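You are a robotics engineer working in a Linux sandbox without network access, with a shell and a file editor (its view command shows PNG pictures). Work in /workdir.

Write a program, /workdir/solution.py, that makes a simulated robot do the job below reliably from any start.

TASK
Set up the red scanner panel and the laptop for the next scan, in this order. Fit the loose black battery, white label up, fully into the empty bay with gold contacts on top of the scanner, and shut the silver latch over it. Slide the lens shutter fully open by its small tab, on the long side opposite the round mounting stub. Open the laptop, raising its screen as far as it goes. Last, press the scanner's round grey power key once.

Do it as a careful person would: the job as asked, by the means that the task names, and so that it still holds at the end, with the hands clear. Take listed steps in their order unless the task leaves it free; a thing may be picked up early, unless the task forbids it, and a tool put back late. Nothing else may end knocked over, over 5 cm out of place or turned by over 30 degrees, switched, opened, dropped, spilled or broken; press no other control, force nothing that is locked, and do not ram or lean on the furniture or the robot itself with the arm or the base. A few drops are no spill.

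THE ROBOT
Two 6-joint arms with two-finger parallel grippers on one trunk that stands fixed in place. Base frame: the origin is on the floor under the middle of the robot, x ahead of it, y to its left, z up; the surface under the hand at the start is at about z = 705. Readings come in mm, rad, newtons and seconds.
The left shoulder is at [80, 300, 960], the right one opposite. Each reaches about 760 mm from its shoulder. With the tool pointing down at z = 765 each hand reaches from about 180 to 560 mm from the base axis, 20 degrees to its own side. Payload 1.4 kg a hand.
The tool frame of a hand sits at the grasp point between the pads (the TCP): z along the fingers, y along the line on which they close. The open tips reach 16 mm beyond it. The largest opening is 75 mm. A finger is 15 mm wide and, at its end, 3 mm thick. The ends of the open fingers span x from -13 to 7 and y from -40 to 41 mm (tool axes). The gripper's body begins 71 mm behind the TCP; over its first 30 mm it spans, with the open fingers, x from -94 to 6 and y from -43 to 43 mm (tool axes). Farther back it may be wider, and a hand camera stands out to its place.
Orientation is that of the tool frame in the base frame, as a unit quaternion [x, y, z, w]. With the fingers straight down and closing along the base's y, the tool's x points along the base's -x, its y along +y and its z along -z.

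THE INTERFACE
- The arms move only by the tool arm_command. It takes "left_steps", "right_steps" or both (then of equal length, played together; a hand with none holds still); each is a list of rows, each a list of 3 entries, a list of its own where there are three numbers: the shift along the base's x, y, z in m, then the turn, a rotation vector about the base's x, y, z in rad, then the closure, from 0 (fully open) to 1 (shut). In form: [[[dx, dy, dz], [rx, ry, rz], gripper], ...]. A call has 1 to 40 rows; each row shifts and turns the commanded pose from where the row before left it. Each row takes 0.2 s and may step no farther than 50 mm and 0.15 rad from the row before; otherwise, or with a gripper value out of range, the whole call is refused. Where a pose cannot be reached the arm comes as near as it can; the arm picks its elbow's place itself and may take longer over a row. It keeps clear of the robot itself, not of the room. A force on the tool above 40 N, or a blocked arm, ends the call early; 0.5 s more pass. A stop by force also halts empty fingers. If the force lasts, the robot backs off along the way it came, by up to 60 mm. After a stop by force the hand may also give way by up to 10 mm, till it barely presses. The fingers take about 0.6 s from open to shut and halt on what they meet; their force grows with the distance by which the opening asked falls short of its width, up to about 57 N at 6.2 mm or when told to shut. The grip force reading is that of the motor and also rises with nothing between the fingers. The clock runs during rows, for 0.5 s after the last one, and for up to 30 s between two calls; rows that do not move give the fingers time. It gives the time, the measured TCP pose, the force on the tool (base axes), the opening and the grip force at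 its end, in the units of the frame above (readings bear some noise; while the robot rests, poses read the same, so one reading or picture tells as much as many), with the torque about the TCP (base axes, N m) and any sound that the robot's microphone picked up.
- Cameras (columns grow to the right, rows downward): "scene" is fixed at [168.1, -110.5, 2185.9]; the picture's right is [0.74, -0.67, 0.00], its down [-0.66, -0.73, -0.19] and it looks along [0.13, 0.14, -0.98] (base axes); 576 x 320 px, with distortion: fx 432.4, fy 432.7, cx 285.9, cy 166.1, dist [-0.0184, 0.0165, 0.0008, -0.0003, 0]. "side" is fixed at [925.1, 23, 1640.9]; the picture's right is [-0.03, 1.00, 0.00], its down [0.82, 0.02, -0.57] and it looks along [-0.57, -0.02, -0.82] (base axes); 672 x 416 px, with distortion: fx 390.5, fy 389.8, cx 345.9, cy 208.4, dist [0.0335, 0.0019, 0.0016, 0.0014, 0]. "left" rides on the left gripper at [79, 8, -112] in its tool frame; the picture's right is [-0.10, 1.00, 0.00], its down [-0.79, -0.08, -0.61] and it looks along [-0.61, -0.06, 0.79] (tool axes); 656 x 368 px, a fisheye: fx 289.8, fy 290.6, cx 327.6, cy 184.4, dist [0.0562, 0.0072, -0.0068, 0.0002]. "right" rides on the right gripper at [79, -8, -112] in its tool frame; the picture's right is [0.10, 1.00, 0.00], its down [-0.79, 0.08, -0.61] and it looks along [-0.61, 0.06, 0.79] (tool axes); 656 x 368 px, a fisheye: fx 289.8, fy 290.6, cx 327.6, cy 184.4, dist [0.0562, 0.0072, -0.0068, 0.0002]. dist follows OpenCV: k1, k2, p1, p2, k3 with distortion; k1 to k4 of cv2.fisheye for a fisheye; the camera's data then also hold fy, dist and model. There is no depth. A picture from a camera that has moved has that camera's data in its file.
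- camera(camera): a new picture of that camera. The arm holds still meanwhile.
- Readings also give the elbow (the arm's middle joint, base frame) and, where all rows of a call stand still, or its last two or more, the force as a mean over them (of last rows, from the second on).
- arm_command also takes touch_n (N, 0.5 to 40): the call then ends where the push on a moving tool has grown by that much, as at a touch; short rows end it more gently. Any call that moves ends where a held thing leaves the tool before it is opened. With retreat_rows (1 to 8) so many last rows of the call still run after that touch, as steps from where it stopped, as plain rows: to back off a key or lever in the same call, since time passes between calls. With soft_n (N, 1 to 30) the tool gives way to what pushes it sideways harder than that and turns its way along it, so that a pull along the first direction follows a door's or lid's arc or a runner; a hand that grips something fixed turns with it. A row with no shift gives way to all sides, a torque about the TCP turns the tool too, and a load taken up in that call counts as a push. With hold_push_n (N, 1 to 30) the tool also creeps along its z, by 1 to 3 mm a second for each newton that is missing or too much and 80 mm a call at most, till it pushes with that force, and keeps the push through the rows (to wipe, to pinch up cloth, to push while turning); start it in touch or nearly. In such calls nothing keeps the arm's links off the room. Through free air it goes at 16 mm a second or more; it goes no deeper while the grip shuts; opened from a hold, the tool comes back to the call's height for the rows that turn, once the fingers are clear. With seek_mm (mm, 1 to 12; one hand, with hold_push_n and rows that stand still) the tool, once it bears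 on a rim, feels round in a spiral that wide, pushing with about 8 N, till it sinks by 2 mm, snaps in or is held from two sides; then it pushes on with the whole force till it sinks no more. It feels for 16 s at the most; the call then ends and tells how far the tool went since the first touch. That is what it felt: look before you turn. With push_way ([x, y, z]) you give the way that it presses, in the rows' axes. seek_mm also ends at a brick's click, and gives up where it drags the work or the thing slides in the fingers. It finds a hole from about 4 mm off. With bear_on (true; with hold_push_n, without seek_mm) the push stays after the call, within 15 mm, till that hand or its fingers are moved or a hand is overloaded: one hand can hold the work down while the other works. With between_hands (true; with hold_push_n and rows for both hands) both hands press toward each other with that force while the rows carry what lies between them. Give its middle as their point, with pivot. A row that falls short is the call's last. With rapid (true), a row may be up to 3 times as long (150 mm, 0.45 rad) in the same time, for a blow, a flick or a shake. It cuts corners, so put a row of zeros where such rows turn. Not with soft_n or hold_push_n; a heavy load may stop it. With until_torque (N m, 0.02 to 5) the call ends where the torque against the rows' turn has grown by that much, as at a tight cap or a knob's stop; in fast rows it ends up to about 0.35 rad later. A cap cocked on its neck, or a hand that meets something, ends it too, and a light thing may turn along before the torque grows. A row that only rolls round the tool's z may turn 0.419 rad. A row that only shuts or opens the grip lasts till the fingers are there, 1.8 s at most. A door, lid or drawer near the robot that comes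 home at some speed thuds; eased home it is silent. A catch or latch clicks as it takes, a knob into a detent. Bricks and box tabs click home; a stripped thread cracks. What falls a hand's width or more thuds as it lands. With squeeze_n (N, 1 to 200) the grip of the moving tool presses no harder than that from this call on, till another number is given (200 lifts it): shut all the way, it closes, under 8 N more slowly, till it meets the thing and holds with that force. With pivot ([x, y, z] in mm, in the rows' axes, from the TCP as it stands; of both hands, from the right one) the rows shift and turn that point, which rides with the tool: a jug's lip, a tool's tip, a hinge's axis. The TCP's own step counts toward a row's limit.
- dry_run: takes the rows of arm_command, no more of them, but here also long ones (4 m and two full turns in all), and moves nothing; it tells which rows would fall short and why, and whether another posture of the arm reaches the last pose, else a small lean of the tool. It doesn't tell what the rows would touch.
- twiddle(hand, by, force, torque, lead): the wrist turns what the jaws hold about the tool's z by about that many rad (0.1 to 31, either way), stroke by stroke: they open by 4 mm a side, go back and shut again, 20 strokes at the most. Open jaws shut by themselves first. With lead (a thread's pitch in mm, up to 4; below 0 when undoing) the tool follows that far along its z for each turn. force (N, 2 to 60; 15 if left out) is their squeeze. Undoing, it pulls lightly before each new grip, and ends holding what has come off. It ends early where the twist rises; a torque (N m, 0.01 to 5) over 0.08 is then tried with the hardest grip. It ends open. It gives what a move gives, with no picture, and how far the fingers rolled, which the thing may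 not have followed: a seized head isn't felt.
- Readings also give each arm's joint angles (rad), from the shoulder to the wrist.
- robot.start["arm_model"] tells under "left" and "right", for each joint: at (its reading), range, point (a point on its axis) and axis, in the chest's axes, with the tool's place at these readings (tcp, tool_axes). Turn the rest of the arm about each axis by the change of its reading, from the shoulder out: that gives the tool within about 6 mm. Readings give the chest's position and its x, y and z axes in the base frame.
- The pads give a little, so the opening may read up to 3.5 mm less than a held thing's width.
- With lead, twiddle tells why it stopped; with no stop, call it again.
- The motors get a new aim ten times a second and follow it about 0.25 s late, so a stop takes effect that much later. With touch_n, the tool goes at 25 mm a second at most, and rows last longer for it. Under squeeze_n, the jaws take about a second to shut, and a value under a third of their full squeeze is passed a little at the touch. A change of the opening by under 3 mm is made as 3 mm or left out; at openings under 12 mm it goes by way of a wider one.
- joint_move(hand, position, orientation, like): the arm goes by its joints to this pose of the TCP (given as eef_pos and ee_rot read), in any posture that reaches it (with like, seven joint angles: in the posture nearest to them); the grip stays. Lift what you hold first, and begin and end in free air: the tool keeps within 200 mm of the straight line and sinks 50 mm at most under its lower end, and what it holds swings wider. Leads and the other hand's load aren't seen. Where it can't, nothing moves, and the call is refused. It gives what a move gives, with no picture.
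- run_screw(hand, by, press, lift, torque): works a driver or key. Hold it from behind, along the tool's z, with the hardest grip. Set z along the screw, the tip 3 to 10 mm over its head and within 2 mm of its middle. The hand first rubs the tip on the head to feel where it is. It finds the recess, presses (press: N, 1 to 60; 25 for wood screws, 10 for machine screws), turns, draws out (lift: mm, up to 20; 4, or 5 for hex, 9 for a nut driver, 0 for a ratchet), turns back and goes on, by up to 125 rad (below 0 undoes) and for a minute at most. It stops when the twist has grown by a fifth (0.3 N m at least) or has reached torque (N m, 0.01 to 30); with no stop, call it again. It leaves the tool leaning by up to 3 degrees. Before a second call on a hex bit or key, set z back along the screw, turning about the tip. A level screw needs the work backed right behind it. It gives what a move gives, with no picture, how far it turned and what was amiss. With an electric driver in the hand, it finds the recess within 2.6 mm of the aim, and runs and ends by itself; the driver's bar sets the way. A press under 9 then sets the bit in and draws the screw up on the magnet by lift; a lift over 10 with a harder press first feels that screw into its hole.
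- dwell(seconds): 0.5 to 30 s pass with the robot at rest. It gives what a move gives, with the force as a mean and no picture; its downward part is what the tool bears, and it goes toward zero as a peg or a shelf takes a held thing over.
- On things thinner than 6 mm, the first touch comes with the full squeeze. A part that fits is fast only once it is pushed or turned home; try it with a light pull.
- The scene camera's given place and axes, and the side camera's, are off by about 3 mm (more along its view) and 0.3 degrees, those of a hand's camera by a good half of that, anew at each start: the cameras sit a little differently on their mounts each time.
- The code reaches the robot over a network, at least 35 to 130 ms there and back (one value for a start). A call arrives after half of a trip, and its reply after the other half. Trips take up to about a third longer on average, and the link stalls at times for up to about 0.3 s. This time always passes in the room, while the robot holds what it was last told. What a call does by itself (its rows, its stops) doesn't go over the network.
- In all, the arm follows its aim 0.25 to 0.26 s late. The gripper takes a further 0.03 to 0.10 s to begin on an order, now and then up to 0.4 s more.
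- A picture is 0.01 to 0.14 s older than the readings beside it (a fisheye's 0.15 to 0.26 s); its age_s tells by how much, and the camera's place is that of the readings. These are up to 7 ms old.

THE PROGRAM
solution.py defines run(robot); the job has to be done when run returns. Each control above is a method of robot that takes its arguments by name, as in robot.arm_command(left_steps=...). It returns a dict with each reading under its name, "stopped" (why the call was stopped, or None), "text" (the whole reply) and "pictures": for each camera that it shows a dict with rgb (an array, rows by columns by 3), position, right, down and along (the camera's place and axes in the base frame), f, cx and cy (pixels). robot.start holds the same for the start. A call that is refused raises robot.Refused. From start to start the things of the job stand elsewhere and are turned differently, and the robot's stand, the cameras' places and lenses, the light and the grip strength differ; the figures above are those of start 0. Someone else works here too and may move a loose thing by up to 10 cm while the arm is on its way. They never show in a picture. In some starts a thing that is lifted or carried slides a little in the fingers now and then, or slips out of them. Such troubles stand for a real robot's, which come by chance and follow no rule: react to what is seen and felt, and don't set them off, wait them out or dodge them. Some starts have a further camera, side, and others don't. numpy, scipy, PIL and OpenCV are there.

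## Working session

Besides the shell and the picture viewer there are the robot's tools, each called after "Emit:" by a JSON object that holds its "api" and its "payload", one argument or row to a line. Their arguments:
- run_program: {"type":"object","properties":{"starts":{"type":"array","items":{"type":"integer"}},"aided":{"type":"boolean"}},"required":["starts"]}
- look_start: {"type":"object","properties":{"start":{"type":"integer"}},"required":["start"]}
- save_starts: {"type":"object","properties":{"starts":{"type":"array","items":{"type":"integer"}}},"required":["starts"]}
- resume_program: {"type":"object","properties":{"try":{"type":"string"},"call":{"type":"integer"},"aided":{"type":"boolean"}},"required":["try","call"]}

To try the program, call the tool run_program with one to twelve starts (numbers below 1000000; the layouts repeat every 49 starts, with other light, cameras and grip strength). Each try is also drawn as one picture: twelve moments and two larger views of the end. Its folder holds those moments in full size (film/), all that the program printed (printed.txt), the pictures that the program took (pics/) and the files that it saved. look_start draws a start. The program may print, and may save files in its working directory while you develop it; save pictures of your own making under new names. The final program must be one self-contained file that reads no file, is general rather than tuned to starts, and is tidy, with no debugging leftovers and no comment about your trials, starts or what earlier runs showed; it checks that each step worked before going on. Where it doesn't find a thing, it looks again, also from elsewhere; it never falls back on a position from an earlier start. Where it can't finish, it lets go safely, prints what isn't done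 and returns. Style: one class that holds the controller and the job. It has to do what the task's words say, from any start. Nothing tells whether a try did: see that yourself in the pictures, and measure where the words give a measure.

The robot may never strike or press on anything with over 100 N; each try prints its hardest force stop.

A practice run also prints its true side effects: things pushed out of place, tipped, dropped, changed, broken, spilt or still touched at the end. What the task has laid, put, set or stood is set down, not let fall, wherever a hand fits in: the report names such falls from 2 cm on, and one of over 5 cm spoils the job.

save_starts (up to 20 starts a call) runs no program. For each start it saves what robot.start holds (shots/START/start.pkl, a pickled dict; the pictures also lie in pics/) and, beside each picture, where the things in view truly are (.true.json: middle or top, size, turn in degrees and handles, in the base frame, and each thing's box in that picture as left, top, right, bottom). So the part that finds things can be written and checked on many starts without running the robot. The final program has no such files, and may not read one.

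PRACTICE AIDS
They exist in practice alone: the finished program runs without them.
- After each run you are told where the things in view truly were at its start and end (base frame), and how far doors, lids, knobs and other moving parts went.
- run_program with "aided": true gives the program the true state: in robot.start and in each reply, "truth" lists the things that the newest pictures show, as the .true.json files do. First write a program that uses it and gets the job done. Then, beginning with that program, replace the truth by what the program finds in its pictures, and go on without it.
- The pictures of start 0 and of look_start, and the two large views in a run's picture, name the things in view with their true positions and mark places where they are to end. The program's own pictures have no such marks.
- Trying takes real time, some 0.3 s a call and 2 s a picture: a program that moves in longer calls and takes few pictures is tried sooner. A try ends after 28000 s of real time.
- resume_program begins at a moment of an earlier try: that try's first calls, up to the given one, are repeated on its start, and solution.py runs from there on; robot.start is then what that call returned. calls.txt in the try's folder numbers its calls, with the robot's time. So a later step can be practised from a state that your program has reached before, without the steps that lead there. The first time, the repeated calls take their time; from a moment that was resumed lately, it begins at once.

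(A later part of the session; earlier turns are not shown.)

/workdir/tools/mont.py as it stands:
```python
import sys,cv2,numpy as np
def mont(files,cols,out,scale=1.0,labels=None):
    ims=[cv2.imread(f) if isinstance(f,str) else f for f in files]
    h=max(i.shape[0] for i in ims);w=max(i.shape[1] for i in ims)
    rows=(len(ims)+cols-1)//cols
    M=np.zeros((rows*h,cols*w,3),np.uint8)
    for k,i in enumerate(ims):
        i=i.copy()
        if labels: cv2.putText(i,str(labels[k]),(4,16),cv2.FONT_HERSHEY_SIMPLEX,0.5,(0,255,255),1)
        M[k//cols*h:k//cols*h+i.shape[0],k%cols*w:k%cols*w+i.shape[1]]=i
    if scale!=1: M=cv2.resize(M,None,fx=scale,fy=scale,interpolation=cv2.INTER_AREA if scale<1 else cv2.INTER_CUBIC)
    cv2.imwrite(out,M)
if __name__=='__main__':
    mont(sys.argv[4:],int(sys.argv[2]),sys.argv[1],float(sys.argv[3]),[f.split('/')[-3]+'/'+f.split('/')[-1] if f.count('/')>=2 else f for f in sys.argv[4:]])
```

```bash
cd /workdir; cat src/40_motion.py src/90_job.py
```

```text
    # ----------------------------------------------------------------------- planning

    def clearance(self, hand, q, width, touch=(), moved=None):
        """The least gap between the arm at the joint angles q and all else; its tips may meet the parts in touch."""
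        frames = {**self.frames(), **(moved or {})}
        arm, fingers, tips = arm_frames(hand, q), finger_balls(width), len(TIP_BALLS)
        if self.holder == hand and 'battery' not in (moved or {}):
            load = carry(inverse(frames[hand]) @ frames.pop('battery'),
                         np.column_stack(grid((-12, 12), np.linspace(-35, 35, 6), (7, 23))))
            fingers, tips = np.vstack([np.column_stack([load, np.full(len(load), 7)]), fingers]), tips + len(load)
        balls, links = np.vstack([fingers + [0, 0, 0, 1], HAND_BALLS + [0, 0, 0, 5]]), link_centres(arm)
        centres = np.concatenate([carry(arm[-1], balls[:, :3]), links[..., 2:, :]], -2)
        radii = np.concatenate([balls[:, 3], LINK_RADII[2:] + 8])
        gap = (norm(centres[..., len(balls) - 1, None, :] - links[..., :9, :]) - LINK_RADII[:9]).min(-1) - 12
        for part, name, low, high in PARTS:
            if name in frames:
                first = tips if part in touch else 0
                distance = box_distance(carry(inverse(frames[name]), centres[..., first:, :]), low, high)
                spare = 8 * (name in RIDERS['laptop'] and not {'lid', 'base'} & set(touch))
                gap = np.minimum(gap, (distance - radii[first:]).min(-1) - spare)
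        other = arm_frames(OTHER[hand], PARK if moved is not None else self.joints(OTHER[hand]))
        for centre, radius in [*zip(link_centres(other), LINK_RADII)][1::2] + [(carry(other[-1], [-10, 0, -75]), 105)]:
            gap = np.minimum(gap, norm(centres[..., len(fingers):, :] - centre).min(-1) - 45 - radius)
        return gap

    def room_around(self, name, places):
        """The least gap between a thing, at each of the places, and all other things."""
        frames, riders = self.frames(), self.riders(name)
        rims = [carry(inverse(frames[name]) @ frames[frame], box_rim(low, high))
                for _, frame, low, high in PARTS if frame in riders]
        points = carry(places, np.vstack(rims))
        return np.min([box_distance(carry(inverse(frames[frame]), points), low, high).min(-1)
                       for part, frame, low, high in PARTS
                       if frame in frames and frame not in riders and part != 'table'], 0)

    def joint_room(self, hand, q):
        """How far the joints are from their ends and the elbow from full stretch."""
        read = q - self.state[SLOT[hand]]
        room = np.minimum(np.minimum(read, q) - LOWER, UPPER - np.maximum(read, q))
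        room[..., 2] = np.minimum(room[..., 2], 0.6 * (read[..., 2] - ELBOW_BEND - 0.2))
        return np.nan_to_num(room.min(-1), nan=-1)

    def rate(self, hand, paths, width, touch=(), moved=None, margin=0.0, loads=None):
        """A score for each path of tool poses, the other arm parked; -inf if it fails.

        It counts the joints' room, the clearance and how far the arm gives under the loads on its way.
        """
        q = backward(hand, paths)
        room, score = self.joint_room(hand, q).min(-1), np.full(len(paths), -np.inf)
        rows, give = np.flatnonzero(room > 0.05), np.zeros(len(paths))
        if loads is not None:
            loads = np.broadcast_to(loads, q.shape[:2] + (3,))[rows]
            give[rows] = (softness(hand, q[rows], unit(loads)) * norm(loads)).max(-1)
            rows = rows[give[rows] < MOST_GIVE - 10]
        for part in np.array_split(rows, len(rows) // 300 + 1) if len(rows) else ():
            gap = self.clearance(hand, q[part], width, touch, moved or {}).min(-1) - margin
            score[part] = np.where(gap > 0, 30 * np.minimum(room[part], 0.3) + np.minimum(gap, 12), -np.inf)
        return score - give / 6

    def best_path(self, paths, cost, width, hands=SIDE, **limits):
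        """The hand and the index of the best of the paths, or (None, None)."""
        scores = {hand: self.rate(hand, paths, width, **limits) - cost for hand in hands}
        hand = max(scores, key=lambda h: scores[h].max() + 2 * self.is_out(h))
        return (hand, int(scores[hand].argmax())) if np.isfinite(scores[hand].max()) else (None, None)

    def is_out(self, hand):
        return np.abs(self.read_joints(hand) - PARK).max() > 0.2

    def route(self, hand, goal):
        """Joint angles that lead clear of everything from the arm's present ones to the goal."""
        ends, width = np.array([self.joints(hand), goal]), self.width(hand)
        poses, gaps = forward(hand, ends), self.clearance(hand, ends, width)
        nodes = [ends, [PARK]] + [backward(hand, shift(z=up) @ poses @ shift(z=-back))
                                  for up, back in zip(*grid((0, 35, 80, 150), (0, 50, 120))) if up or back]
        blend = self.random.uniform(0, 1, (60, 1))
        nodes.append(ends[0] * blend + ends[1] * (1 - blend) + self.random.normal(-0.1, 0.4, (60, 6)))
        nodes = np.vstack(nodes)
        usable = self.joint_room(hand, nodes) > 0.03
        usable[usable] = self.clearance(hand, nodes[usable], width) > 10
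        nodes = np.vstack([ends, nodes[2:][usable[2:]]])
        length = norm((nodes[:, None] - nodes) * JOINT_LEVER) + 10
        proven = set()
        while True:
            before = dijkstra(length, indices=1, return_predecessors=True)[1]
            if before[0] < 0:
                return None
            chain = [0]
            while chain[-1] != 1:
                chain.append(before[chain[-1]])
            for a, b in set(zip(chain, chain[1:])) - proven:
                q = np.linspace(nodes[a], nodes[b], int(length[a, b] / 12) + 3)
                away = norm(forward(hand, q)[:, None, :3, 3] - poses[:, :3, 3])
                wanted = np.minimum(np.minimum(gaps - 2.5 + 0.2 * np.maximum(away - 25, 0), 18).min(1), 18)
                if (self.clearance(hand, q, width) < wanted).any():
                    length[a, b] = length[b, a] = 0
                    break
                proven.add((a, b))
            else:
                return nodes[chain[1:]]

    # ------------------------------------------------------------------------- moving

    def play(self, hand, path, pace=40.0, still=1, **options):
        """Commands the arm through the joint angles, pace mm a row; False if it was stopped or fell short."""
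        corners = np.vstack([self.aim[hand], np.clip(path, LOWER + 0.01, UPPER - 0.01)])
        corners[:, 2] = np.maximum(corners[:, 2], ELBOW_BEND + 0.06)
        fine = np.vstack([np.linspace(a, b, 12, endpoint=False) for a, b in zip(corners, corners[1:])] + [corners[-1]])
        poses = forward(hand, fine)
        angles = Rotation.from_matrix(poses[1:, :3, :3] @ poses[:-1, :3, :3].transpose(0, 2, 1)).magnitude()
        effort = np.maximum(norm(np.diff(poses[:, :3, 3], axis=0)) / pace, angles / min(0.12, pace / 150))
        effort = np.concatenate([[0], np.cumsum(effort + 1e-9)])
        marks = np.linspace(0, effort[-1], int(np.ceil(effort[-1])) + 1)
        q = np.column_stack([np.interp(marks, effort, column) for column in fine.T])
        q = np.vstack([q] + [q[-1]] * still)
        poses = forward(hand, q)
        rows = [[((b - a)[:3, 3] / 1000).tolist(), rotation_between(a, b).tolist(), self.closure[hand]]
                for a, b in zip(poses, poses[1:])]
        for first in range(0, len(rows), 40):
            self.take_readings(self.robot.arm_command(**{hand + '_steps': rows[first:first + 40]}, **options))
            for aim in q[first + 1:first + 41]:
                self.trail[hand] = np.clip(self.trail[hand] + aim - self.aim[hand], -SLACK, SLACK)
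                self.aim[hand] = aim
            short = self.readings['stopped'] or 'out of reach' in self.readings['text']
            if short:
                self.aim[hand], self.trail[hand] = self.read_joints(hand), np.zeros(6)
            if self.holder == hand and self.width(hand) < 25:
                self.place('battery', self.frame('battery'), [30] * 3 + [0.5] * 3)
                self.battery_known = False
                raise RuntimeError('the battery slipped out of the fingers')
            if short:
                return False
        return True

    def grip(self, hand, width, **options):
        """Opens or shuts the fingers to the width."""
        self.closure[hand] = float(np.clip(1 - width / OPEN, 0, 1))
        self.play(hand, [self.aim[hand]], still=3, **options)

    def wanted_joints(self, hand, poses):
        """The joint readings at which the tool is truly at the poses."""
        q = backward(hand, poses) - self.arm_error(hand)
        if np.isnan(q).any():
            raise RuntimeError('a pose is out of reach')
        return q

    def move(self, hand, *poses, pace=20.0, start=None, ahead=0.0, **options):
        """Takes the tool along straight lines through the poses.

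        The aim moves on by as much as the tool has to from where it is (or from start), and by the joint
        angles ahead, so sag and pressure are kept; a joint that turns back is first led through its slack.
        """
        corners, path = [self.tool(hand) if start is None else start, *poses], []
        for a, b in zip(corners, corners[1:]):
            for share in np.linspace(0, 1, int(norm((b - a)[:3, 3]) / 15) + 2)[1:]:
                path.append(a + (b - a) * share)
                path[-1][:3, :3] = Rotation.from_rotvec(share * rotation_between(a, b)).as_matrix() @ a[:3, :3]
        aims, trail = [self.aim[hand]], self.trail[hand]
        for step in np.diff(self.wanted_joints(hand, np.array([corners[0], *path])), axis=0) + ahead / len(path):
            slack = np.clip(trail + 3 * step, -SLACK, SLACK) - trail
            aims, trail = aims + [aims[-1] + slack, aims[-1] + slack + step], trail + slack
        return self.play(hand, aims[1:], pace, **options)

    def give(self, hand, force):
        """By how much the joints give under a force at the fingertips."""
        return tip_slopes(hand, self.joints(hand)) @ force / STIFFNESS

    def push(self, hand, poses, ways, limit, load=0.0, beyond=0, level=False):
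        """Takes the tool along the poses, and beyond, against a load in the given ways of limit newtons at most.

        The aim runs ahead by what the joints give under the load. That is raised till the thing moves, and
        the steps grow while it does. With level, the tips are also held to the height of their path.
        """
        lengths = np.concatenate([[0], np.cumsum(norm(np.diff((poses @ TIP)[:, :3, 3], axis=0)))])
        course = interp1d(lengths, np.hstack([backward(hand, poses), ways]), axis=0, fill_value='extrapolate')
        fine = course(np.arange(lengths[-1] + beyond))
        poses, ways, last = forward(hand, fine[:, :6]), fine[:, 6:], len(fine) - 1
        self.move(hand, poses[0], pace=8)
        start, ahead, reached, step, weight, stops = self.tool(hand), np.zeros(6), 0, 3, 0.0, 0
        for _ in range(60):
            goal, give = min(reached + step, last), self.give(hand, load * ways[reached] - weight * UP)
            moved = self.move(hand, poses[goal], pace=8 if load < 11 else 3, start=start, ahead=give - ahead)
            start, ahead, before = poses[goal], give, reached
            errors = ((self.tool(hand) - poses) @ TIP)[:, :3, 3]
            reached = norm(errors).argmin()
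            soft, soft_up = softness(hand, self.joints(hand), np.array([ways[reached], UP]))
            most, stuck, stops = min(limit, MOST_GIVE / soft), reached - before < 2, stops + (not moved)
            self.note('push %d/%d of %d %.1f N soft %.1f w %.1f' % (reached, goal, last, load, soft, weight), False, hand, poses[reached])
            if reached >= last - 1 or moved and stuck and load > most - 0.5 or stops > 3:
                return
            if moved:
                load = np.clip(load + min((goal - reached) / soft + 1.5 * stuck, 5, 25 / soft), 0, most)
                step = np.clip(min(2 * (reached - before), last - 10 - reached), 3, 14)
                weight = np.clip(weight + 0.6 * level * errors[reached, 2] / soft_up, -5, 5)
            else:
                start, ahead, load, step = self.tool(hand), np.zeros(6), 0.8 * load, 3

    def relax(self, hand):
        """Takes the pressure off: the aim goes to where the arm is."""
        self.play(hand, [self.read_joints(hand)], 15, still=0)
        self.trail[hand] = np.zeros(6)

    def miss(self, hand, pose):
        """How far the tool's tip and its turn, taken at 60 mm, are from the pose."""
        tool = self.tool(hand)
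        return max(norm(((tool - pose) @ TIP)[:3, 3]), 60 * norm(rotation_between(tool, pose)))

    def settle(self, hand, pose, within=1.0, tries=4, pace=15.0):
        """Moves the tool through free air to the pose, and again while it misses that."""
        for _ in range(tries):
            if self.miss(hand, pose) > within:
                self.move(hand, pose, pace=pace)

    def travel(self, hand, goal, width=None):
        """Takes the hand through free air to a pose or to joint angles; the other hand makes room first."""
        if np.ndim(goal) == 2:
            self.park(OTHER[hand])
            goal = backward(hand, goal)
        if width is not None and width < self.width(hand) - 3:
            self.grip(hand, width)
        for _ in range(3):
            route = self.route(hand, goal)
            if route is not None and self.play(hand, route - self.arm_error(hand), 40):
                if self.holder != hand:
                    self.aim[hand] = self.read_joints(hand) + self.trail[hand]
                if width is not None and width > self.width(hand) + 3:
                    self.grip(hand, width)
                return
        raise RuntimeError(f'the {hand} arm finds no free way')

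    def park(self, hand):
        if self.is_out(hand):
            self.travel(hand, PARK + self.arm_error(hand))

    # ---------------------------------------------------------------------------- job

    def recover(self):
        """Lets go of all, the battery on the table or the scanner, takes the hands away and looks again."""
        for hand in filter(self.is_out, SIDE):
            self.relax(hand)
            if self.holder == hand:
                self.put_aside(hand)
            elif self.closure[hand] == 1 and self.width(hand) > 3:
                self.grip(hand, min(self.width(hand) + 20, OPEN))
            self.park(hand)
        for name in filter(self.anchor.__contains__, ('scanner', 'laptop')):
            self.see_fixed(name)

    def attempt(self, step):
        """Does a step, and begins it anew after a mishap; True once it is seen to be done."""
        for _ in range(3):
            try:
                return step()
            except (RuntimeError, self.robot.Refused) as mishap:
                print('Mishap:', mishap)
            try:
                self.recover()
            except (RuntimeError, self.robot.Refused) as mishap:
                print('Mishap:', mishap)
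        return False

    def do_job(self):
        steps = {'find the scanner and the laptop': self.survey,
                 'fit the battery': self.fit_battery,
                 'shut the latch': self.shut_latch,
                 'open the shutter': self.open_shutter,
                 'open the laptop': self.open_laptop,
                 'press the power key': self.press_power_key}
        left = list(steps)
        while left and self.attempt(steps[left[0]]):
            self.note('DONE ' + left[0], None)
            left.pop(0)
        left += [f'slide the {name} back to its place' for name in list(self.home)
                 if not self.attempt(lambda: self.put_back(name))]
        for hand in SIDE:
            self.attempt(lambda: self.park(hand))
        print('Not done: ' + ', '.join(left) if left else 'All is done.')


def run(robot):
    ScanSetup(robot).do_job()
```

```bash
cd /workdir; cat src/60_battery.py src/70_controls.py
```

```text
    # ------------------------------------------------------------------------ battery

    def see_battery(self, view, near, radius=140):
        """Finds the battery, label up, near a point, and reads which way round it lies."""
        floors = (TABLE + RED_TOP, TABLE) if near[2] > TABLE + 55 else (TABLE, TABLE + RED_TOP)
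        self.battery_known = any(self.detect(view, 'battery', near[:2], radius, floor) for floor in floors)
        if not self.battery_known:
            return False
        pose, to_camera = self.frame('battery'), inverse(self.camera_frame(view))
        lines = [project(view, carry(to_camera @ pose, np.column_stack(grid(xs, np.linspace(-28, 28, 57), [30]))))
                 for xs in (np.linspace(-9, -2, 8), np.linspace(2, 9, 8))]
        upper, lower = (sample(view['planes'][LIGHT], pixels).mean() for pixels in lines)
        if upper > lower:
            self.anchor['battery'] = self.anchor['battery'] @ turn('z', np.pi)
            signs = np.ones(len(self.state))
            signs[SLOT['battery']] = -1, -1, 1, -1, -1, 1
            self.state, self.spread = self.state * signs, self.spread * np.outer(signs, signs)
        return True

    def battery_places(self):
        """Where to look for the battery: where it was, where a fixed camera shows its like, and then all over."""
        if 'battery' in self.anchor:
            yield carry(self.frame('battery'), [0, 0, 32])
        for hand in SIDE:
            self.park(hand)
        for view in [self.look(camera) for camera in self.fixed_cameras]:
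            if self.detect(view, 'battery', (350, 50), 450):
                yield carry(self.frame('battery'), [0, 0, 32])
        yield carry(self.frame('scanner'), [20, 0, 100])
        yield from LOOKOUTS

    def find_battery(self):
        eye = None
        for point in self.battery_places():
            view = self.inspect(point, distances=(215, 255) if eye is None else (255, 320), shun=eye)
            self.correct(view, 'scanner')
            if self.see_battery(view, point, 140 if eye is None else 200):
                return
            eye = self.camera_frame(view)[:3, 3]
        raise RuntimeError('the battery is not to be seen')

    def stops(self):
        """Free places for the battery on top of the scanner, and on its own spot, turned."""
        x, y, yaw = grid((25, 45, 70), (-100, -30, 105), np.arange(0, 360, 45) * DEG)
        stops = np.concatenate([self.frame('scanner') @ shift(x, y, RED_TOP) @ turn('z', yaw),
                                self.frame('battery') @ turn('z', np.arange(45, 360, 45) * DEG)])
        return stops[self.room_around('battery', stops) > 14]

    def plan_stow(self):
        """The hand, the grasp and the goal of a carry that lays the battery on top of the scanner."""
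        stops = self.stops()
        stops = stops[stops[:, 2, 3] > TABLE + 40]
        carries = np.minimum(self.grasp_scores([self.frame('battery')]), self.grasp_scores(stops)) - self.grasp_cost
        goal, hand, grasp = np.unravel_index(carries.argmax(), carries.shape)
        return (list(SIDE)[hand], grasp, stops[goal]) if np.isfinite(carries.max()) else None

    def plan_carry(self):
        """The hand, the grasp and the goal of the next carry: the bay (None), or a stop for a better grasp."""
        places = np.array([self.frame('battery'), self.frame('scanner') @ BAY])
        scores = self.grasp_scores(places)
        if not np.isfinite(scores.max((1, 2))).all():
            return None
        if (scores.min(0) - self.grasp_cost).max() < 6:
            stops = self.stops()
            places, scores = np.concatenate([places, stops]), np.concatenate([scores, self.grasp_scores(stops)])
        carries = np.minimum(scores[:, None], scores) - self.grasp_cost
        ease = carries.max((2, 3))
        worth = ease[:, 1].copy()
        for _ in range(2):
            worth = np.maximum(worth, np.minimum(ease + 8, worth).max(1) - 7)
        choices = np.minimum(ease[0] + 8, worth) - 7
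        choices[:2] = -np.inf, ease[0, 1]
        goal = int(choices.argmax())
        if not np.isfinite(choices[goal]):
            return None
        hand, grasp = np.unravel_index(carries[0, goal].argmax(), carries.shape[2:])
        return list(SIDE)[hand], grasp, None if goal == 1 else places[goal]

    def grasp_scores(self, places):
        """The scores of all grasps of the battery, by place, hand and grasp."""
        lifts = shift(z=np.array([0, 50.0]))
        return np.array([[self.rate(hand, lifts @ (pose @ GRASPS)[:, None], 52, ('battery', 'rim', 'strip', 'scanner')
                                    if pose[2, 3] > TABLE + 40 else ('battery',), {'battery': pose}, 1.0)
                          for hand in SIDE] for pose in places])

    def pick(self, hand, index):
        """Takes the battery with one of the grasps; False if it is not seen where the plan took it to be."""
        self.calibrate(hand)
        planned, grasp = self.frame('battery'), GRASPS[index]
        self.travel(hand, shift(z=60) @ planned @ grasp, 58)
        for height in (24, 0):
            view = self.look(hand)
            self.correct(view, 'scanner')
            self.see_battery(view, planned[:3, 3])
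            change = inverse(planned) @ self.frame('battery')
            if not self.battery_known or norm(change[:2, 3]) > 15 or abs(heading(change)) > 10 * DEG:
                self.grasp_cost[norm(GRASPS[:, :3, 2] - grasp[:3, 2]) < 0.01] += 3 * (not self.battery_known)
                self.move(hand, shift(z=height + 15) @ self.tool(hand))
                return False
            pose = shift(z=height) @ self.frame('battery') @ grasp
            self.settle(hand, pose, 1.5, 3)
        self.grip(hand, 0)
        if not 33 < self.width(hand) < 42:
            self.battery_known = False
            raise RuntimeError('the fingers missed the battery')
        held = inverse(self.tool(hand) @ inverse(grasp)) @ self.frame('battery')
        self.place('battery', self.tool(hand) @ inverse(grasp) @ shift(0, *held[1:3, 3]), [1, 2, 2, 0.03, 0.01, 0.01], hand)
        self.move(hand, shift(z=35) @ pose)
        self.see_held(hand)
        return True

    def see_held(self, hand):
        """Measures how the battery sits in the fingers, where it may have slid, and where the scanner is."""
        view = self.look(hand)
        self.doubt('battery', [0.1, 0.4, 0.4, 0.008, 0.002, 0.002])
        if not self.correct(view, 'battery', share=0.8):
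            self.doubt('battery', [0.3, 5, 5, 0.15, 0.01, 0.01])
            self.correct(view, 'battery', share=0.7)
        self.correct(view, 'scanner')

    def holding_at(self, hand, pose):
        """The tool pose that puts the held battery at the pose."""
        return pose @ inverse(self.frame('battery')) @ self.tool(hand)

    def let_go(self, hand):
        """Opens the fingers round the battery, which stands on something, and draws them out."""
        self.holder, pose = 'room', self.frame('battery')
        self.place('battery', pose, [2, 2, 2, 0.04, 0.04, 0.04])
        self.relax(hand)
        self.grip(hand, 54)
        self.move(hand, shift(z=45) @ self.tool(hand))

    def set_down(self, hand, pose):
        """Sets the held battery down at the pose."""
        offset = inverse(self.frame('scanner')) @ pose
        self.travel(hand, self.holding_at(hand, shift(z=35) @ pose))
        self.see_held(hand)
        pose = self.frame('scanner') @ offset if pose[2, 3] > TABLE + 40 else pose
        self.settle(hand, self.holding_at(hand, shift(z=35) @ pose), 2, 1)
        self.move(hand, self.holding_at(hand, shift(z=-12) @ pose), pace=8)
        self.let_go(hand)

    def put_aside(self, hand):
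        """Sets the held battery down on the nearest free place on the scanner or the table."""
        here, scanner = self.frame('battery'), self.frame('scanner')
        x, y, z = grid(np.arange(-240, 241, 30), np.arange(-240, 241, 30), (0, RED_TOP))
        spots = scanner @ shift(x, y, z) @ turn('z', heading(here) - heading(scanner))
        spots = spots[((z == 0) | (np.abs(x - 48) < 30) & (np.abs(y) < 115)) & (self.room_around('battery', spots) > 12)]
        paths = shift(z=np.array([35, 0])) @ self.holding_at(hand, spots)[:, None]
        index = self.best_path(paths, norm((spots - here)[:, :3, 3]) / 10, 54, [hand], touch=('scanner', 'table'))[1]
        if index is None:
            raise RuntimeError('there is no place to set the battery down')
        self.set_down(hand, spots[index])

    def in_bay(self):
        """How far the battery is from its seat: sideways, upward and by its tilt."""
        seat = inverse(self.frame('scanner') @ BAY) @ self.frame('battery')
        return norm(seat[:2, 3]), seat[2, 3], angle_between(seat[:3, 2], UP)

    def is_seated(self):
        return np.less(self.in_bay(), (3, 2.5, 3 * DEG)).all()

    def insert(self, hand):
        """Dips a corner of the held battery into the bay, slides it to the walls, levels it and presses it home."""
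        def tool(side, inward, height, tilted):
            corner = np.array([19 * side, -31, 0])
            tilt = turn('x', 4 * DEG * tilted) @ turn('y', 7 * DEG * side * tilted)
            pose = at(corner + [-side * inward, inward, height]) @ tilt @ at(-corner)
            return self.holding_at(hand, self.frame('scanner') @ BAY @ pose)

        self.travel(hand, shift(z=45) @ tool(1, 5, 0, 0))
        self.see_held(hand)
        paths = np.array([[tool(side, 4, 12, 1), tool(side, 0, 5, 1)] for side in (1, -1)])
        side = (1, -1)[self.rate(hand, paths, self.width(hand), ('rim', 'strip', 'post', 'bar')).argmax()]
        for _ in range(4):
            self.settle(hand, tool(side, 4, 15, 1), 2, 2)
            self.see_held(hand)
            self.settle(hand, tool(side, 4, 11, 1), 1.5, 3)
            self.note('hover', False)
            self.heard, sag = '', self.aim[hand] - self.read_joints(hand)
            self.move(hand, tool(side, 4, 3, 1), pace=6)
            self.note('down', False)
            self.move(hand, tool(side, -8, 2, 1), tool(side, -6, -2, 0), tool(side, 0, -8, 0), pace=6)
            self.note('in', False)
            for force in (8, 8):
                if 'snap' not in self.heard and self.in_bay()[1] < 5:
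                    self.play(hand, [self.aim[hand] + self.give(hand, -force * UP)], 8)
            self.relax(hand)
            self.doubt('scanner', NUDGED)
            self.see_held(hand)
            self.note('end', False)
            if 'snap' in self.heard or self.is_seated():
                self.let_go(hand)
                return
            self.play(hand, [self.read_joints(hand) + sag], 10, still=0)
            self.move(hand, shift(z=12) @ self.tool(hand), pace=8)
        raise RuntimeError('the battery does not go into the bay')

    def next_carry(self):
        """Plans a carry. A scanner that lies too far off is slid nearer first, with the battery on top of it."""
        plans = self.plan_key, self.plan_shutter, self.plan_carry
        if not all(plan() for plan in plans):
            if self.frame('battery')[2, 3] > TABLE + 40:
                self.place('battery', self.frame('battery'), [2, 2, 1, 0.01, 0.01, 0.04], 'scanner')
            elif self.plan_stow():
                return self.plan_stow()
            self.bring_within_reach('scanner', *plans)
        return self.plan_carry()

    def fit_battery(self):
        for _ in range(10):
            if not self.battery_known:
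                self.find_battery()
            hand, grasp, goal = self.next_carry()
            if not self.pick(hand, grasp):
                continue
            if goal is not None:
                self.set_down(hand, goal)
                continue
            self.insert(hand)
            self.correct(self.look(hand), 'scanner', 'battery')
            self.note('left', False)
            if self.is_seated():
                self.place('battery', self.frame('scanner') @ BAY, [0.5] * 3 + [0.005] * 3, 'scanner')
                return True
        return False

    # --------------------------------------------------------- latch, shutter and key

    def plan_slide(self, points, ways, touch, moved):
        """The hand and its poses, in the scanner's frame, that come down beside a part and push it along the points.

        Each point gives the tips' lowest height. The first pose hovers, the second stands short of the first point.
        """
        scanner = self.frame('scanner')
        turns = turn('z', -heading(scanner)) @ leaning((0, 8, 16, 30, 45, 60))
        poses = shift(z=tip_lead(turns, [-UP])) @ touching(points, ways, turns)
        start = at(-12 * ways[0]) @ poses[:, :1]
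        paths = np.concatenate([shift(z=45) @ start, start, poses], 1)
        moved = {name: scanner @ frames[[0, 0, *range(len(points))]] for name, frames in moved.items()}
        cost = 12 * angle_between(turns[:, :3, 2], -UP) + 0.25 * tip_lead(turns, ways).max(1)
        hand, index = self.best_path(scanner @ paths, cost, 0, touch=touch, moved=moved)
        return hand and (hand, paths[index], ways)

    def slide(self, hand, path, ways):
        """Comes down beside a part of the scanner, pushes it along the path, and draws back."""
        self.calibrate(hand)
        self.travel(hand, self.frame('scanner') @ path[0], 0)
        for height in (22, 0):
            self.check_scanner(hand)
            self.settle(hand, self.frame('scanner') @ shift(z=height) @ path[1], 2, 3)
        scanner = self.frame('scanner')
        self.heard = ''
        self.push(hand, scanner @ path[2:], ways @ scanner[:3, :3].T, 6, beyond=7, level=True)
        self.relax(hand)
        self.doubt('scanner', NUDGED)
        back = at(-8 * scanner[:3, :3] @ ways[-1]) @ self.tool(hand)
        self.move(hand, back, shift(z=45) @ back, pace=12)

    def see_part(self, name, points, towards, values):
        """Measures the latch or the shutter, which lies along the points, from the direction towards."""
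        eye = None
        for _ in range(3):
            scanner = self.frame('scanner')
            view = self.inspect(carry(scanner, points), scanner[:3, :3] @ towards, (190, 230), shun=eye)
            eye = self.camera_frame(view)[:3, 3]
            if self.see(view, 'scanner', least=20):
                return self.measure(view, name, values)
        raise RuntimeError(f'the {name} is not to be seen')

    def plan_latch(self):
        bars = LATCH_PIVOT @ turn('z', np.linspace(min(self.value('latch'), 80 * DEG), LATCH_SHUT + 2 * DEG, 6))
        return self.plan_slide(carry(bars, [42, -3, 106]), bars[:, :3, 1], ('bar', 'fin'), {'latch': bars})

    def shut_latch(self):
        """Swings the latch over the battery; it is shut if it was heard to take or is seen there."""
        for _ in range(3):
            self.bring_within_reach('scanner', self.plan_latch)
            self.slide(*self.plan_latch())
            taken = 'click' in self.heard
            self.assume('latch', LATCH_SHUT, 0.05)
            sweep = carry(LATCH_PIVOT, [[0, 0, 103], [50, 0, 103], [0, 50, 103]])
            angle = self.see_part('latch', sweep, UP, np.arange(0, 93, 2) * DEG)
            self.note('latch %.0f' % (angle / DEG), None)
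            if angle > LATCH_SHUT - (20 if taken else 3) * DEG:
                self.assume('latch', LATCH_SHUT, 0.02)
                return True
        return False

    def plan_shutter(self):
        tabs = shift(y=np.linspace(min(self.value('shutter'), 28), SHUTTER_TRAVEL + 2, 3))
        plans = (self.plan_slide(carry(tabs, point), tabs[:, :3, 1], ('tab',), {'shutter': tabs})
                 for point in ([133, 7, 36], [135, 7, 43]))
        return next(filter(None, plans), None)

    def open_shutter(self):
        """Pushes the tab against its stop and sees that it is there."""
        for _ in range(3):
            self.bring_within_reach('scanner', self.plan_key, self.plan_shutter)
            self.slide(*self.plan_shutter())
            self.assume('shutter', SHUTTER_TRAVEL, 2)
            way = self.see_part('shutter', [[141, 10, 53], [141, 46, 53]], [1, 0, 1], np.arange(0, 37, 0.5))
            self.note('shutter %.1f' % way, None)
            if way > SHUTTER_TRAVEL - 3:
                return True
        return False

    def plan_key(self):
        """The hand and its pose, in the scanner's frame, with the shut tips on the power key."""
        scanner = self.frame('scanner')
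        turns = turn('z', -heading(scanner)) @ leaning((0, 8, 16, 30, 45, 60))
        poses = touching(POWER_KEY, -UP[None], turns)
        paths = scanner @ shift(z=np.array([45, 3])) @ poses
        hand, index = self.best_path(paths, 15 * angle_between(turns[:, :3, 2], -UP), 0, touch=('strip', 'scanner'))
        return hand and (hand, poses[index, 0])

    def display_lit(self):
        """Whether the scanner's display, which is black while it is off, shines blue; a second view confirms a no."""
        eye = None
        for _ in range(2):
            view = self.inspect(carry(self.frame('scanner'), DISPLAY[::7]), distances=(190, 230), shun=eye)
            eye = self.camera_frame(view)[:3, 3]
            self.see(view, 'scanner')
            pixels = project(view, carry(inverse(self.camera_frame(view)) @ self.frame('scanner'), DISPLAY))
            blue = -sample(view['planes'][GOLD], pixels) * sample(view['free'], pixels)
            self.note('display %s' % np.round(np.percentile(blue, (25, 50, 75)), 2), None)
            if np.percentile(blue, 40) > 0.045:
                return True
        return False

    def press_power_key(self):
        """Presses the key; a further try is made only while the display is seen to stay dark."""
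        for _ in range(3):
            if self.key_touched and self.display_lit():
                return True
            self.bring_within_reach('scanner', self.plan_key)
            self.press(*self.plan_key())
        return self.display_lit()

    def press(self, hand, pose):
        """Taps the key, deeper each time till it clicks; down and up go in one call, as a long press switches off."""
        self.calibrate(hand)
        self.travel(hand, self.frame('scanner') @ shift(z=45) @ pose, 0)
        for height in (22, 8):
            self.check_scanner(hand)
            self.settle(hand, self.frame('scanner') @ shift(z=height) @ pose, 1.5, 3)
        self.heard, self.key_touched, pose = '', True, self.frame('scanner') @ pose
        self.note('key', False, hand, pose)
        for depth in (8, 14, 20):
            if 'click' not in self.heard:
                self.move(hand, shift(z=-depth) @ pose, shift(z=10) @ pose, pace=7)
                self.note('key', False, hand, pose)
        self.move(hand, shift(z=45) @ pose)
```

```bash
cd /workdir; cat src/75_laptop.py src/80_drag.py; cat tools/dbg.py tools/off.py tools/lg tools/py
```

```text
    # ------------------------------------------------------------------------- laptop

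    def see_laptop(self):
        """Measures the laptop from where a hand camera sees the whole screen; tries other views if it does not."""
        eye, known = None, (self.state.copy(), self.spread.copy(), dict(self.anchor))
        for angle in (self.value('lid'), self.value('lid'), 25 * DEG, 75 * DEG):
            self.assume('lid', angle, 3 * DEG)
            lid = self.frame('lid')
            way = -lid[:3, 2] - self.frame('laptop')[:3, 1]
            way[2] = max(way[2], 0)
            view = self.inspect(carry(lid, EDGES['screen']['point'][::4] - 2 * UP), way, (380, 460, 540), shun=eye)
            eye = self.camera_frame(view)[:3, 3]
            if self.see_fixed('laptop') and self.scan(view, 'lid', np.arange(12, 136, 6) * DEG, 3 * DEG, 'screen'):
                return
            self.state, self.spread, self.anchor = known[0].copy(), known[1].copy(), dict(known[2])
        raise RuntimeError('the laptop is not to be seen')

    def lid_strokes(self, angles):
        """Ways to push the lid through the angles: poses in the laptop's frame, and scores by hand, way and angle."""
        laptop, lids = self.frame('laptop'), HINGE @ turn('x', -angles)
        turns = turn('z', -heading(laptop)) @ leaning((50, 65, 80, 95), 90)
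        turns = turns[turns[:, 1, 2] > 0.35]
        spots = np.column_stack(grid(np.linspace(-186, 186, 7), (-242, -210, -170, -135, -110, -88), [-3.5]))
        poses = np.concatenate([touching(carry(lids, spot), lids[:, :3, 2], turns) for spot in spots])
        slant = angle_between(poses[..., :3, 2], lids[:, :3, 2])
        force = lid_moment(angles) / np.repeat(-spots[:, 1], len(turns))[:, None]
        scores = np.full((len(SIDE),) + force.shape, -np.inf)
        for side, hand in enumerate(SIDE):
            rows = np.arange(len(poses))
            for k, way in enumerate(lid_ways(angles) @ laptop[:3, :3].T):
                rows = rows[(slant[rows, k] < 72 * DEG) & (force[rows, k] < 12)]
                paths = laptop @ at(np.outer((0, -25) if k == 0 else [0], lids[k, :3, 2])) @ poses[rows, k, None]
                scores[side, rows, k] = self.rate(hand, paths, 0, ('lid',), {'lid': laptop @ lids[k]}, 2,
                                                  force[rows, k, None, None] * way) - 6 * slant[rows, k] - force[rows, k]
                rows = rows[np.isfinite(scores[side, rows, k])]
        return poses, np.minimum.accumulate(scores, -1)

    def lid_within_reach(self):
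        """Whether both the next and the last stretch of the lid's way can be pushed."""
        now, end = self.value('lid'), LID_STOP + 3 * DEG
        return all(np.isfinite(self.lid_strokes(np.linspace(*stretch, 2))[1][..., -1].max())
                   for stretch in ((end, max(now, 115 * DEG)), (now, min(now + 15 * DEG, end))))

    def raise_lid(self):
        """Pushes the lid from inside as far as one stroke can."""
        now, end = self.value('lid'), LID_STOP + 3 * DEG
        angles = np.linspace(now, end, int(abs(end - now) / (5 * DEG)) + 2)
        poses, scores = self.lid_strokes(angles)
        scores += 20 * angles + 6 * (angles == end) + [[[3 * self.is_out(hand)]] for hand in SIDE]
        scores[..., 0] = -np.inf
        if not np.isfinite(scores.max()):
            raise RuntimeError('the lid is out of reach')
        side, index, last = np.unravel_index(scores.argmax(), scores.shape)
        hand, path, angles = list(SIDE)[side], poses[index, :last + 1], angles[:last + 1]
        self.note('stroke %s %s %s' % (hand, np.round(angles[[0, -1]] / DEG), self.rel(HINGE @ turn('x', -angles[0]), path[0] @ TIP)), None)
        hover = at(-25 * turn('x', -now)[:3, 2]) @ path[0]
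        self.calibrate(hand)
        self.travel(hand, self.frame('laptop') @ hover, 0)
        laptop, first = self.frame('laptop'), (inverse(HINGE) @ path[0] @ TIP)[1:3, 3]
        self.settle(hand, laptop @ hover, 4, 2)
        load = lid_moment(now) / norm(first)
        self.push(hand, laptop @ path, lid_ways(angles) @ laptop[:3, :3].T, load + 5, 0.5 * load)
        tip = self.tool(hand) @ TIP
        self.relax(hand)
        self.doubt('laptop', [6, 6, 0, 0, 0, 0.03])
        self.see_fixed('laptop')
        tip = (inverse(self.frame('laptop') @ HINGE) @ tip)[1:3, 3]
        self.assume('lid', now + np.arctan2(*tip) - np.arctan2(*first), 3 * DEG)
        self.note('lid by tip %.1f' % (self.value('lid') / DEG), None)
        self.move(hand, at(-30 * self.frame('lid')[:3, 2]) @ self.tool(hand))

    def open_laptop(self):
        for _ in range(6):
            self.see_laptop()
            self.note('lid %.1f laptop %s' % (self.value('lid') / DEG, self.rel(np.eye(4), self.frame('laptop') @ shift(-30.3, -137.65))), None)
            if self.value('lid') > LID_STOP - 3 * DEG:
                self.put_back('laptop')
                return True
            self.bring_within_reach('laptop', self.lid_within_reach)
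            self.raise_lid()
        return False

    # ------------------------------------------------- sliding the scanner or the laptop

    def pinches(self, name):
        """Where a hand can take hold of a thing, in its frame: (point, directions, tool poses, opening, parts).

        The shutter's tab is pulled only in ways that keep it against its stop.
        """
        if name == 'laptop':
            swivel, flip = grid(np.arange(-45, 46, 15) * DEG, (0, np.pi))
            turns = turn('z', swivel) @ turn('x', -np.pi / 2) @ turn('z', flip)
            edges = HINGE @ turn('x', -self.value('lid')) @ shift(np.array([-180, -120, 0, 120, 180]), -254, 2.5)
            return [(edge[:3, 3], range(-135, -44, 15), edge @ turns, 50, ('lid',))
                    for edge in edges if self.value('lid') < 45 * DEG]
        pitch, flip = grid(np.arange(20, 61, 10) * DEG, (0, np.pi))
        turns = turn('y', pitch) @ turn('z', flip) @ DOWN
        stub, tab = np.array([-105, 0, 36]), np.array([126, 11 + self.value('shutter'), 40])
        ways = range(-60, -19, 10) if self.value('shutter') < SHUTTER_TRAVEL / 2 else range(35, 76, 10)
        return [(stub, range(132, 229, 12), at(stub) @ turn('z', np.pi) @ turns, OPEN, ('stub',)),
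                (tab, ways, touching(tab, -EAST[None], turns)[:, 0], 32, ('tab', 'scanner'))]

    def walls(self, name):
        """Where the shut tips can push a thing, well away from its corners; as in pinches."""
        if name == 'laptop':
            spots = [((x, -284, 20), 90) for x in (-172, -120, -60, 0, 60, 120, 172)] + [((-204, -245, 20), 0)]
            spots += [((204, y, 20), 180) for y in (-235, -140, -45)]
        else:
            spots = [((123, y, 45), 180) for y in (-120, -70, -25, 85, 120)]
            spots += [((-68, y, 40), 0) for y in (-120, -65, 65, 120)]
            spots += [((x, 160 * end, 40), -90 * end) for x in (-20, 25, 75) for end in (-1, 1)]
        turns, holds = leaning((20, 35, 50, 65), 30), []
        for point, direction in spots:
            way = turn('z', direction * DEG)[None, :3, 0]
            poses = touching(np.array(point), way, turns[turns[:, :3, 2] @ way[0] > 0.25])[:, 0]
            inward = 14 * np.sign(np.cross(point, way[0])[2]) * (name == 'laptop' and abs(point[0]) == 172)
            directions = direction + inward + np.array([-14, 0, 14])
            holds.append((np.array(point), directions, poses, 0, ('scanner', 'strip', 'base')))
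        return holds

    def strokes(self, name, holds, worst):
        """The free strokes that leave a thing less far out of place than worst, the best first."""
        here, strokes = self.frame(name), []
        home = self.home.get(name, here)
        for hold in holds:
            for direction in np.array(hold[1]) * DEG:
                path, force = slid(name, hold[0], direction, 26)
                gaps, away = self.room_around(name, here @ path), displacement(name, home, here @ path)
                free = (np.minimum.accumulate(gaps) > min(gaps[0], 15) - 2) & (away < worst)
                prices = away + 0.5 * self.useless.count(tuple(hold[0]))
                prices += overhang(home, here @ path) / 25 * (name == 'scanner')
                strokes += [(prices[k], path[:k + 1], direction, force, hold) for k in range(2, len(path)) if free[k]]
        return [stroke[1:] for stroke in sorted(strokes, key=lambda stroke: stroke[0])]

    def plan_drag(self, name, holds, plans=(), worst=np.inf, spare=3):
        """The best stroke that a hand can make, such that the plans can be made from spare steps before its end."""
        here, frames, hopeless = self.frame(name), self.frames(), set()
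        vain = np.empty((0, 1, 4, 4))
        for path, direction, force, (point, _, poses, opening, touch) in self.strokes(name, holds, worst):
            ends = here @ path[[max(-1 - spare, -len(path)), -1]]
            if (*point, direction) in hopeless or (displacement(name, vain, ends) < 0.1).any():
                continue
            way, marks = turn('z', direction)[:3, 0], path[[0, 0, 0, len(path) // 2, -1]]
            hover = poses @ shift(z=-45) if opening else at(40 * UP - 20 * way) @ poses
            paths = here @ marks @ np.stack([hover, poses if opening else at(-20 * way) @ poses] + [poses] * 3, 1)
            moved = {rider: here @ marks @ inverse(here) @ frames[rider] for rider in self.riders(name)}
            load = force * (way + 0.4 * UP * (opening > 0))
            hand, index = self.best_path(paths, 0, opening, touch=touch, moved=moved, margin=2,
                                         loads=(here @ marks)[:, :3, :3] @ load)
            if hand is None:
                hopeless.add((*point, direction))
                continue
            for end in ends:
                with self.supposing(name, end):
                    possible = all(plan() for plan in plans)
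                if not possible:
                    vain = np.vstack([vain, [[end]]])
                    break
            else:
                return hand, point, hover[index], poses[index], opening, path, load
        return None

    def drag(self, name, hand, point, hover, pose, opening, path, load):
        """Takes hold of a thing, or sets the shut tips against it, slides it along the path, and finds it again."""
        self.note('drag %s %s hold %s load %s to %s' % (name, hand, self.rel(np.eye(4), pose), np.round(load, 1), self.rel(FOOTING[name][0], path[-1] @ FOOTING[name][0])), None)
        self.calibrate(hand)
        self.travel(hand, self.frame(name) @ hover, opening)
        if name == 'scanner':
            self.check_scanner(hand)
        else:
            self.correct(self.look(hand), 'screen', share=0.8, least=30)
        here, way = self.frame(name), unit(load)
        self.home.setdefault(name, here)
        self.settle(hand, here @ hover, 3, 1)
        self.settle(hand, here @ at(-15 * way * (not opening)) @ pose, 2, 3)
        if opening:
            self.grip(hand, 0)
        if not opening or self.width(hand) > 3:
            tools = here @ path @ (inverse(here) @ self.tool(hand) if opening else pose)
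            self.push(hand, tools, (here @ path)[:, :3, :3] @ way, 30, 0.5 * norm(load), level=not opening)
            self.relax(hand)
            self.place(name, here @ path[norm((tools - self.tool(hand))[:, :3, 3]).argmin()], [12, 12, 1, 0, 0, 0.1])
        if opening:
            self.grip(hand, opening)
        back = self.tool(hand) @ inverse(pose) @ hover
        self.move(hand, back if opening else at(-20 * self.frame(name)[:3, :3] @ way) @ self.tool(hand), back)
        if name == 'scanner':
            self.find_scanner_again(hand)
        else:
            self.doubt('lid', 4 * DEG)
            self.see_laptop()
        if displacement(name, here, self.frame(name)) < 0.15:
            self.useless.append(tuple(point))
        self.note('dragged %s; from home %s' % (self.rel(here @ FOOTING[name][0], self.frame(name) @ FOOTING[name][0]), self.rel(self.home[name] @ FOOTING[name][0], self.frame(name) @ FOOTING[name][0])), None)

    def find_scanner_again(self, hand):
        """Finds the scanner after a slide, by the fixed cameras and then from near by."""
        self.see_fixed('scanner')
        self.doubt('scanner', NUDGED)
        self.calibrated.discard(hand)
        self.calibrate(hand)

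    def bring_within_reach(self, name, *plans):
        """Slides a thing, as little as is needed, till all the plans can be made, or at least the last."""
        for _ in range(3):
            if all(plan() for plan in plans):
                return
            choices = [(self.pinches(name), plans, np.inf, spare) for spare in (3, 2, 1)] + [(self.walls(name), plans, 2)]
            stroke = next(filter(None, (self.plan_drag(name, *choice) for choice in choices)), None)
            if stroke:
                self.drag(name, *stroke)
            elif len(plans) > 1:
                return self.bring_within_reach(name, *plans[1:])
        if not plans[-1]():
            raise RuntimeError(f'the {name} is out of reach')

    def put_back(self, name):
        """Pushes a thing that has been slid back to where it stood; True once it is near there."""
        for _ in range(8):
            away = displacement(name, self.home[name], self.frame(name)) if name in self.home else 0
            stroke = away > 0.66 and self.plan_drag(name, self.walls(name), worst=away - 0.12)
            if not stroke:
                break
            self.drag(name, *stroke)
        return away < 0.95


import pickle, time
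class Dbg(ScanSetup):
    def __init__(s, robot):
        s.views = []; s.T = []; s.t0 = time.time()
        if 'scene' not in robot.start['pictures']: robot.start['pictures']['scene'] = None
        s.truth = {}
        class Tap:
            def __getattr__(_, k): return getattr(robot, k)
            def camera(_, **kw):
                r = robot.camera(**kw)
                s.truth.update({t['name']: t for t in r.get('truth') or []}); return r
        super().__init__(Tap())
    def look(s, camera):
        v = super().look(camera)
        s.views.append(dict(pic={k: x for k, x in v.items() if k not in ('planes', 'free')}, **s.snapshot()))
        return v
    def snapshot(s):
        d = {k: x for k, x in s.__dict__.items() if k not in ('robot', 'views', 'T', 't0')}
        d['readings'] = {k: x for k, x in s.readings.items() if k not in ('pictures', 'truth', 'arm_model')}
        return pickle.loads(pickle.dumps(d))
    def correct(s, view, *names, **kw):
        m = s.match(view, *names); ok = super().correct(view, *names, **kw)
        print('  see', len(s.views) - 1, view['name'], names, '%.2f' % m[0], m[1], ok)
        return ok
    def play(s, hand, *a, **kw):
        ok = super().play(hand, *a, **kw)
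        s.T.append((hand, s.readings['t'], s.aim[hand].copy(), s.read[hand].copy(), s.readings[hand + '_ft_force'], s.readings[hand + '_ft_torque'], s.width(hand)))
        extra = [l for l in s.readings['text'].split('\n') if l.split(':')[0] not in s.readings and l.strip()]
        if extra or not ok: print('  !!', hand, s.readings['t'], s.readings['stopped'], ' | '.join(extra)[:300])
        return ok
    def take_readings(s, r):
        if r.get('heard'): print('  HEARD', r['t'], r['heard'])
        super().take_readings(r)
    def show(s, hand, pose=None, tag=''):
        r = s.readings; o = '%s %s t%.0f' % (tag, hand[0], r['t'])
        if pose is not None: o += ' err %s %s' % (np.round((s.tool(hand) - pose)[:3, 3], 1), np.round(rotation_between(pose, s.tool(hand)) / DEG, 1))
        print(o, 'F', r[hand + '_ft_force'], 'w', r[hand + '_width'], r[hand + '_finger_force'])
    def rel(s, a, b):
        D = inverse(a) @ b
        return np.round(np.r_[D[:3, 3], Rotation.from_matrix(D[:3, :3]).as_rotvec() / DEG], 1)
    def dump(s):
        s.views.append(dict(pic=None, **s.snapshot())); pickle.dump(s.views, open('views.pkl', 'wb')); pickle.dump(s.T, open('calls.pkl', 'wb'))
    def note(s, tag, see=True, hand=None, pose=None):
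        if see is None: return print(tag, 't%.0f' % s.readings['t'])
        if hand: return s.show(hand, pose, tag)
        if see: s.see_held(s.holder); s.show(s.holder)
        print(tag, 'in bay', s.rel(s.frame('scanner') @ BAY, s.frame('battery')))
    def pick(s, hand, index):
        grasp = GRASPS[index]; print('pick', hand, 'pitch %.0f' % (np.arcsin(-grasp[2, 0]) / DEG), grasp[:3, 3].round(0), 'battery at', s.rel(np.eye(4), s.frame('battery'))); return super().pick(hand, index)
    def set_down(s, hand, pose):
        print('set down at', s.rel(s.frame('scanner'), pose)); return super().set_down(hand, pose)
    def scan(s, view, name, *a):
        ok = super().scan(view, name, *a); m = s.match(view, *a[2:]); T = s.truth
        print('  scan', name, ok, '%.2f %d' % m[:2], 'value %.1f' % (s.value(name) / (1 if name == 'shutter' else DEG)))
        if name == 'lid': print('       laptop', s.rel(np.eye(4), s.frame('laptop') @ shift(-30.3, -137.65))[[0, 1, 5]], *(('TRUE', T['laptop lid']['now'], T['laptop']['centre'][:2], T['laptop']['yaw'], T['laptop']['tilt']) if 'laptop lid' in T else ()))
        return ok
    def detect(s, view, name, *a):
        ok = super().detect(view, name, *a)
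        if name != 'battery' or not ok: print('  detect', view['name'], name, ok)
        return ok
def guarded(robot, job):
    j = Dbg(robot)
    try: job(j)
    except Exception:
        import traceback, sys; traceback.print_exc(file=sys.stdout)
    j.dump(); print('\n' * 2500)
def resumed(robot, run, t, job):
    """goes on from the state kept with the last picture at robot time t"""
    V = pickle.load(open(f'/workdir/runs/{run}/views.pkl', 'rb'))
    d = [d for d in V if abs(d['readings']['t'] - t) < 0.06][0]
    robot.start['pictures'] = {'scene': None}
    j = Dbg(robot); truth = j.truth
    j.__dict__.update({k: x for k, x in d.items() if k != 'pic'}); j.truth = truth
    try: job(j)
    except Exception:
        import traceback, sys; traceback.print_exc(file=sys.stdout)
    j.dump(); print('\n' * 2500)
import sys,pickle,time; sys.path.insert(0,'/workdir/tools')
from sol import *
import sol
from truth import truth
from mont import mont
class Fake:
    def __init__(s,start): s.start=start; s.pics=dict(start['pictures'])
    def camera(s,camera): return {'pictures':{camera:s.pics[camera]}}
def shot(s): return ScanSetup(Fake(pickle.load(open(f'/workdir/shots/{s}/start.pkl','rb'))))
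def true_frames(T):
    if not isinstance(T,dict): T=truth(T)
    P=lambda t:shift(*t['centre'][:2],TABLE)@turn('z',t['yaw']*DEG)
    return dict(scanner=P(T['red scanner panel']),battery=P(T['battery pack']),laptop=P(T['laptop'])@shift(30.3,137.65))
def diff(A,B): D=inverse(B)@A; return np.round([*D[:3,3],heading(D)/DEG],1)
def draw(j,view,names,k=1,g=0.6,crop=None):
    im=cv2.resize((255*(view['rgb'][...,::-1]/255.)**g*(0.75+0.25*view['free'][...,None])).astype(np.uint8),None,fx=k,fy=k,interpolation=cv2.INTER_CUBIC)
    for n in names:
        e,px,nn,sc=j.visible_edges(view,EDGES[n],j.state)
        if not len(e): continue
        off,c=find_edges(view,e['colour'],px,nn,np.full(len(e),2.5))
        for p,o,cc in zip(px,off,c): cv2.circle(im,np.int32(np.round(((p+.5)*k-.5)*8)).tolist(),9,(0,255,0) if cc>0.035 and abs(o)<1.5 else (255,80,0),-1,cv2.LINE_AA,3)
    return im
def load(run): return pickle.load(open(f'/workdir/runs/{run}/views.pkl','rb'))
def restore(d):
    """(job, view) as they were when the picture was taken"""
    j=ScanSetup.__new__(ScanSetup); j.__dict__.update({k:x for k,x in pickle.loads(pickle.dumps(d)).items() if k!='pic'})
    if 'read' not in d: j.take_readings(j.readings)
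    if d['pic'] is None: return j,None
    v=dict(d['pic']); v['planes']=colour_planes(v['rgb']); v['free']=j.free_pixels(v); return j,v
def ortho(j,view,frame,o,ex,ey,ur,vr,k=5,g=0.45,step=10):
    us=np.arange(ur[0],ur[1],1/k); vs=np.arange(vr[1],vr[0],-1/k); U,W=np.meshgrid(us,vs)
    P=np.array(o,float)+U[...,None]*np.array(ex,float)+W[...,None]*np.array(ey,float)
    im=cv2.remap(view['rgb'],project(view,carry(inverse(j.camera_frame(view))@frame,P.reshape(-1,3))).reshape(U.shape+(2,)).astype(np.float32),None,cv2.INTER_CUBIC)
    im=im[...,::-1].astype(np.float32); im=(255*np.clip(im/max(np.percentile(im,97),1),0,1)**g).astype(np.uint8).copy()
    for u in range(int(np.ceil(ur[0]/step))*step,int(ur[1]),step):
        x=int((u-ur[0])*k); cv2.putText(im,str(u),(x-10,im.shape[0]-4),0,0.35,(255,0,0))
        for w in range(int(np.ceil(vr[0]/step))*step,int(vr[1]),step): cv2.circle(im,(x,int((vr[1]-w)*k)),1,(0,255,0),-1)
    for w in range(int(np.ceil(vr[0]/step))*step,int(vr[1]),step): cv2.putText(im,str(w),(0,int((vr[1]-w)*k)+3),0,0.35,(255,0,0))
    return im
#!/bin/bash
# short log of runs: lg 019_start3 ...
for r in "$@"; do /workdir/tools/pr $r 400 | grep -v "^push\|  see .*True$\|in bay\|^key\|^       laptop\|detect scene .* True\|HEARD\|^DONE find\|scan lid True\|^lid by\|^set down" | sed 's/stopped in row [0-9]* ([a-z]* hand): //; s/the force on the tool passed its limit at/F/; s/ (the readings.*//; s/; the commanded.*//; s/\.\([] ]\)/\1/g; s/  */ /g; s/hold \(\[ *[^ ]* [^ ]*\)[^]]*\]/\1]/; s/battery at.*//' | cut -c1-${W:-130} | awk '{if ($0 ~ /^(DONE|latch|shutter|pick|display| !!| see| detect| scan)/) printf "%s; ", $0; else printf "\n%s; ", $0} END {print ""}'; done
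#!/bin/bash
# runs stdin as a python script with tools/ importable and off.* imported
cd /workdir/tools; (echo "from off import *"; cat) | exec python3 - "$@"
```

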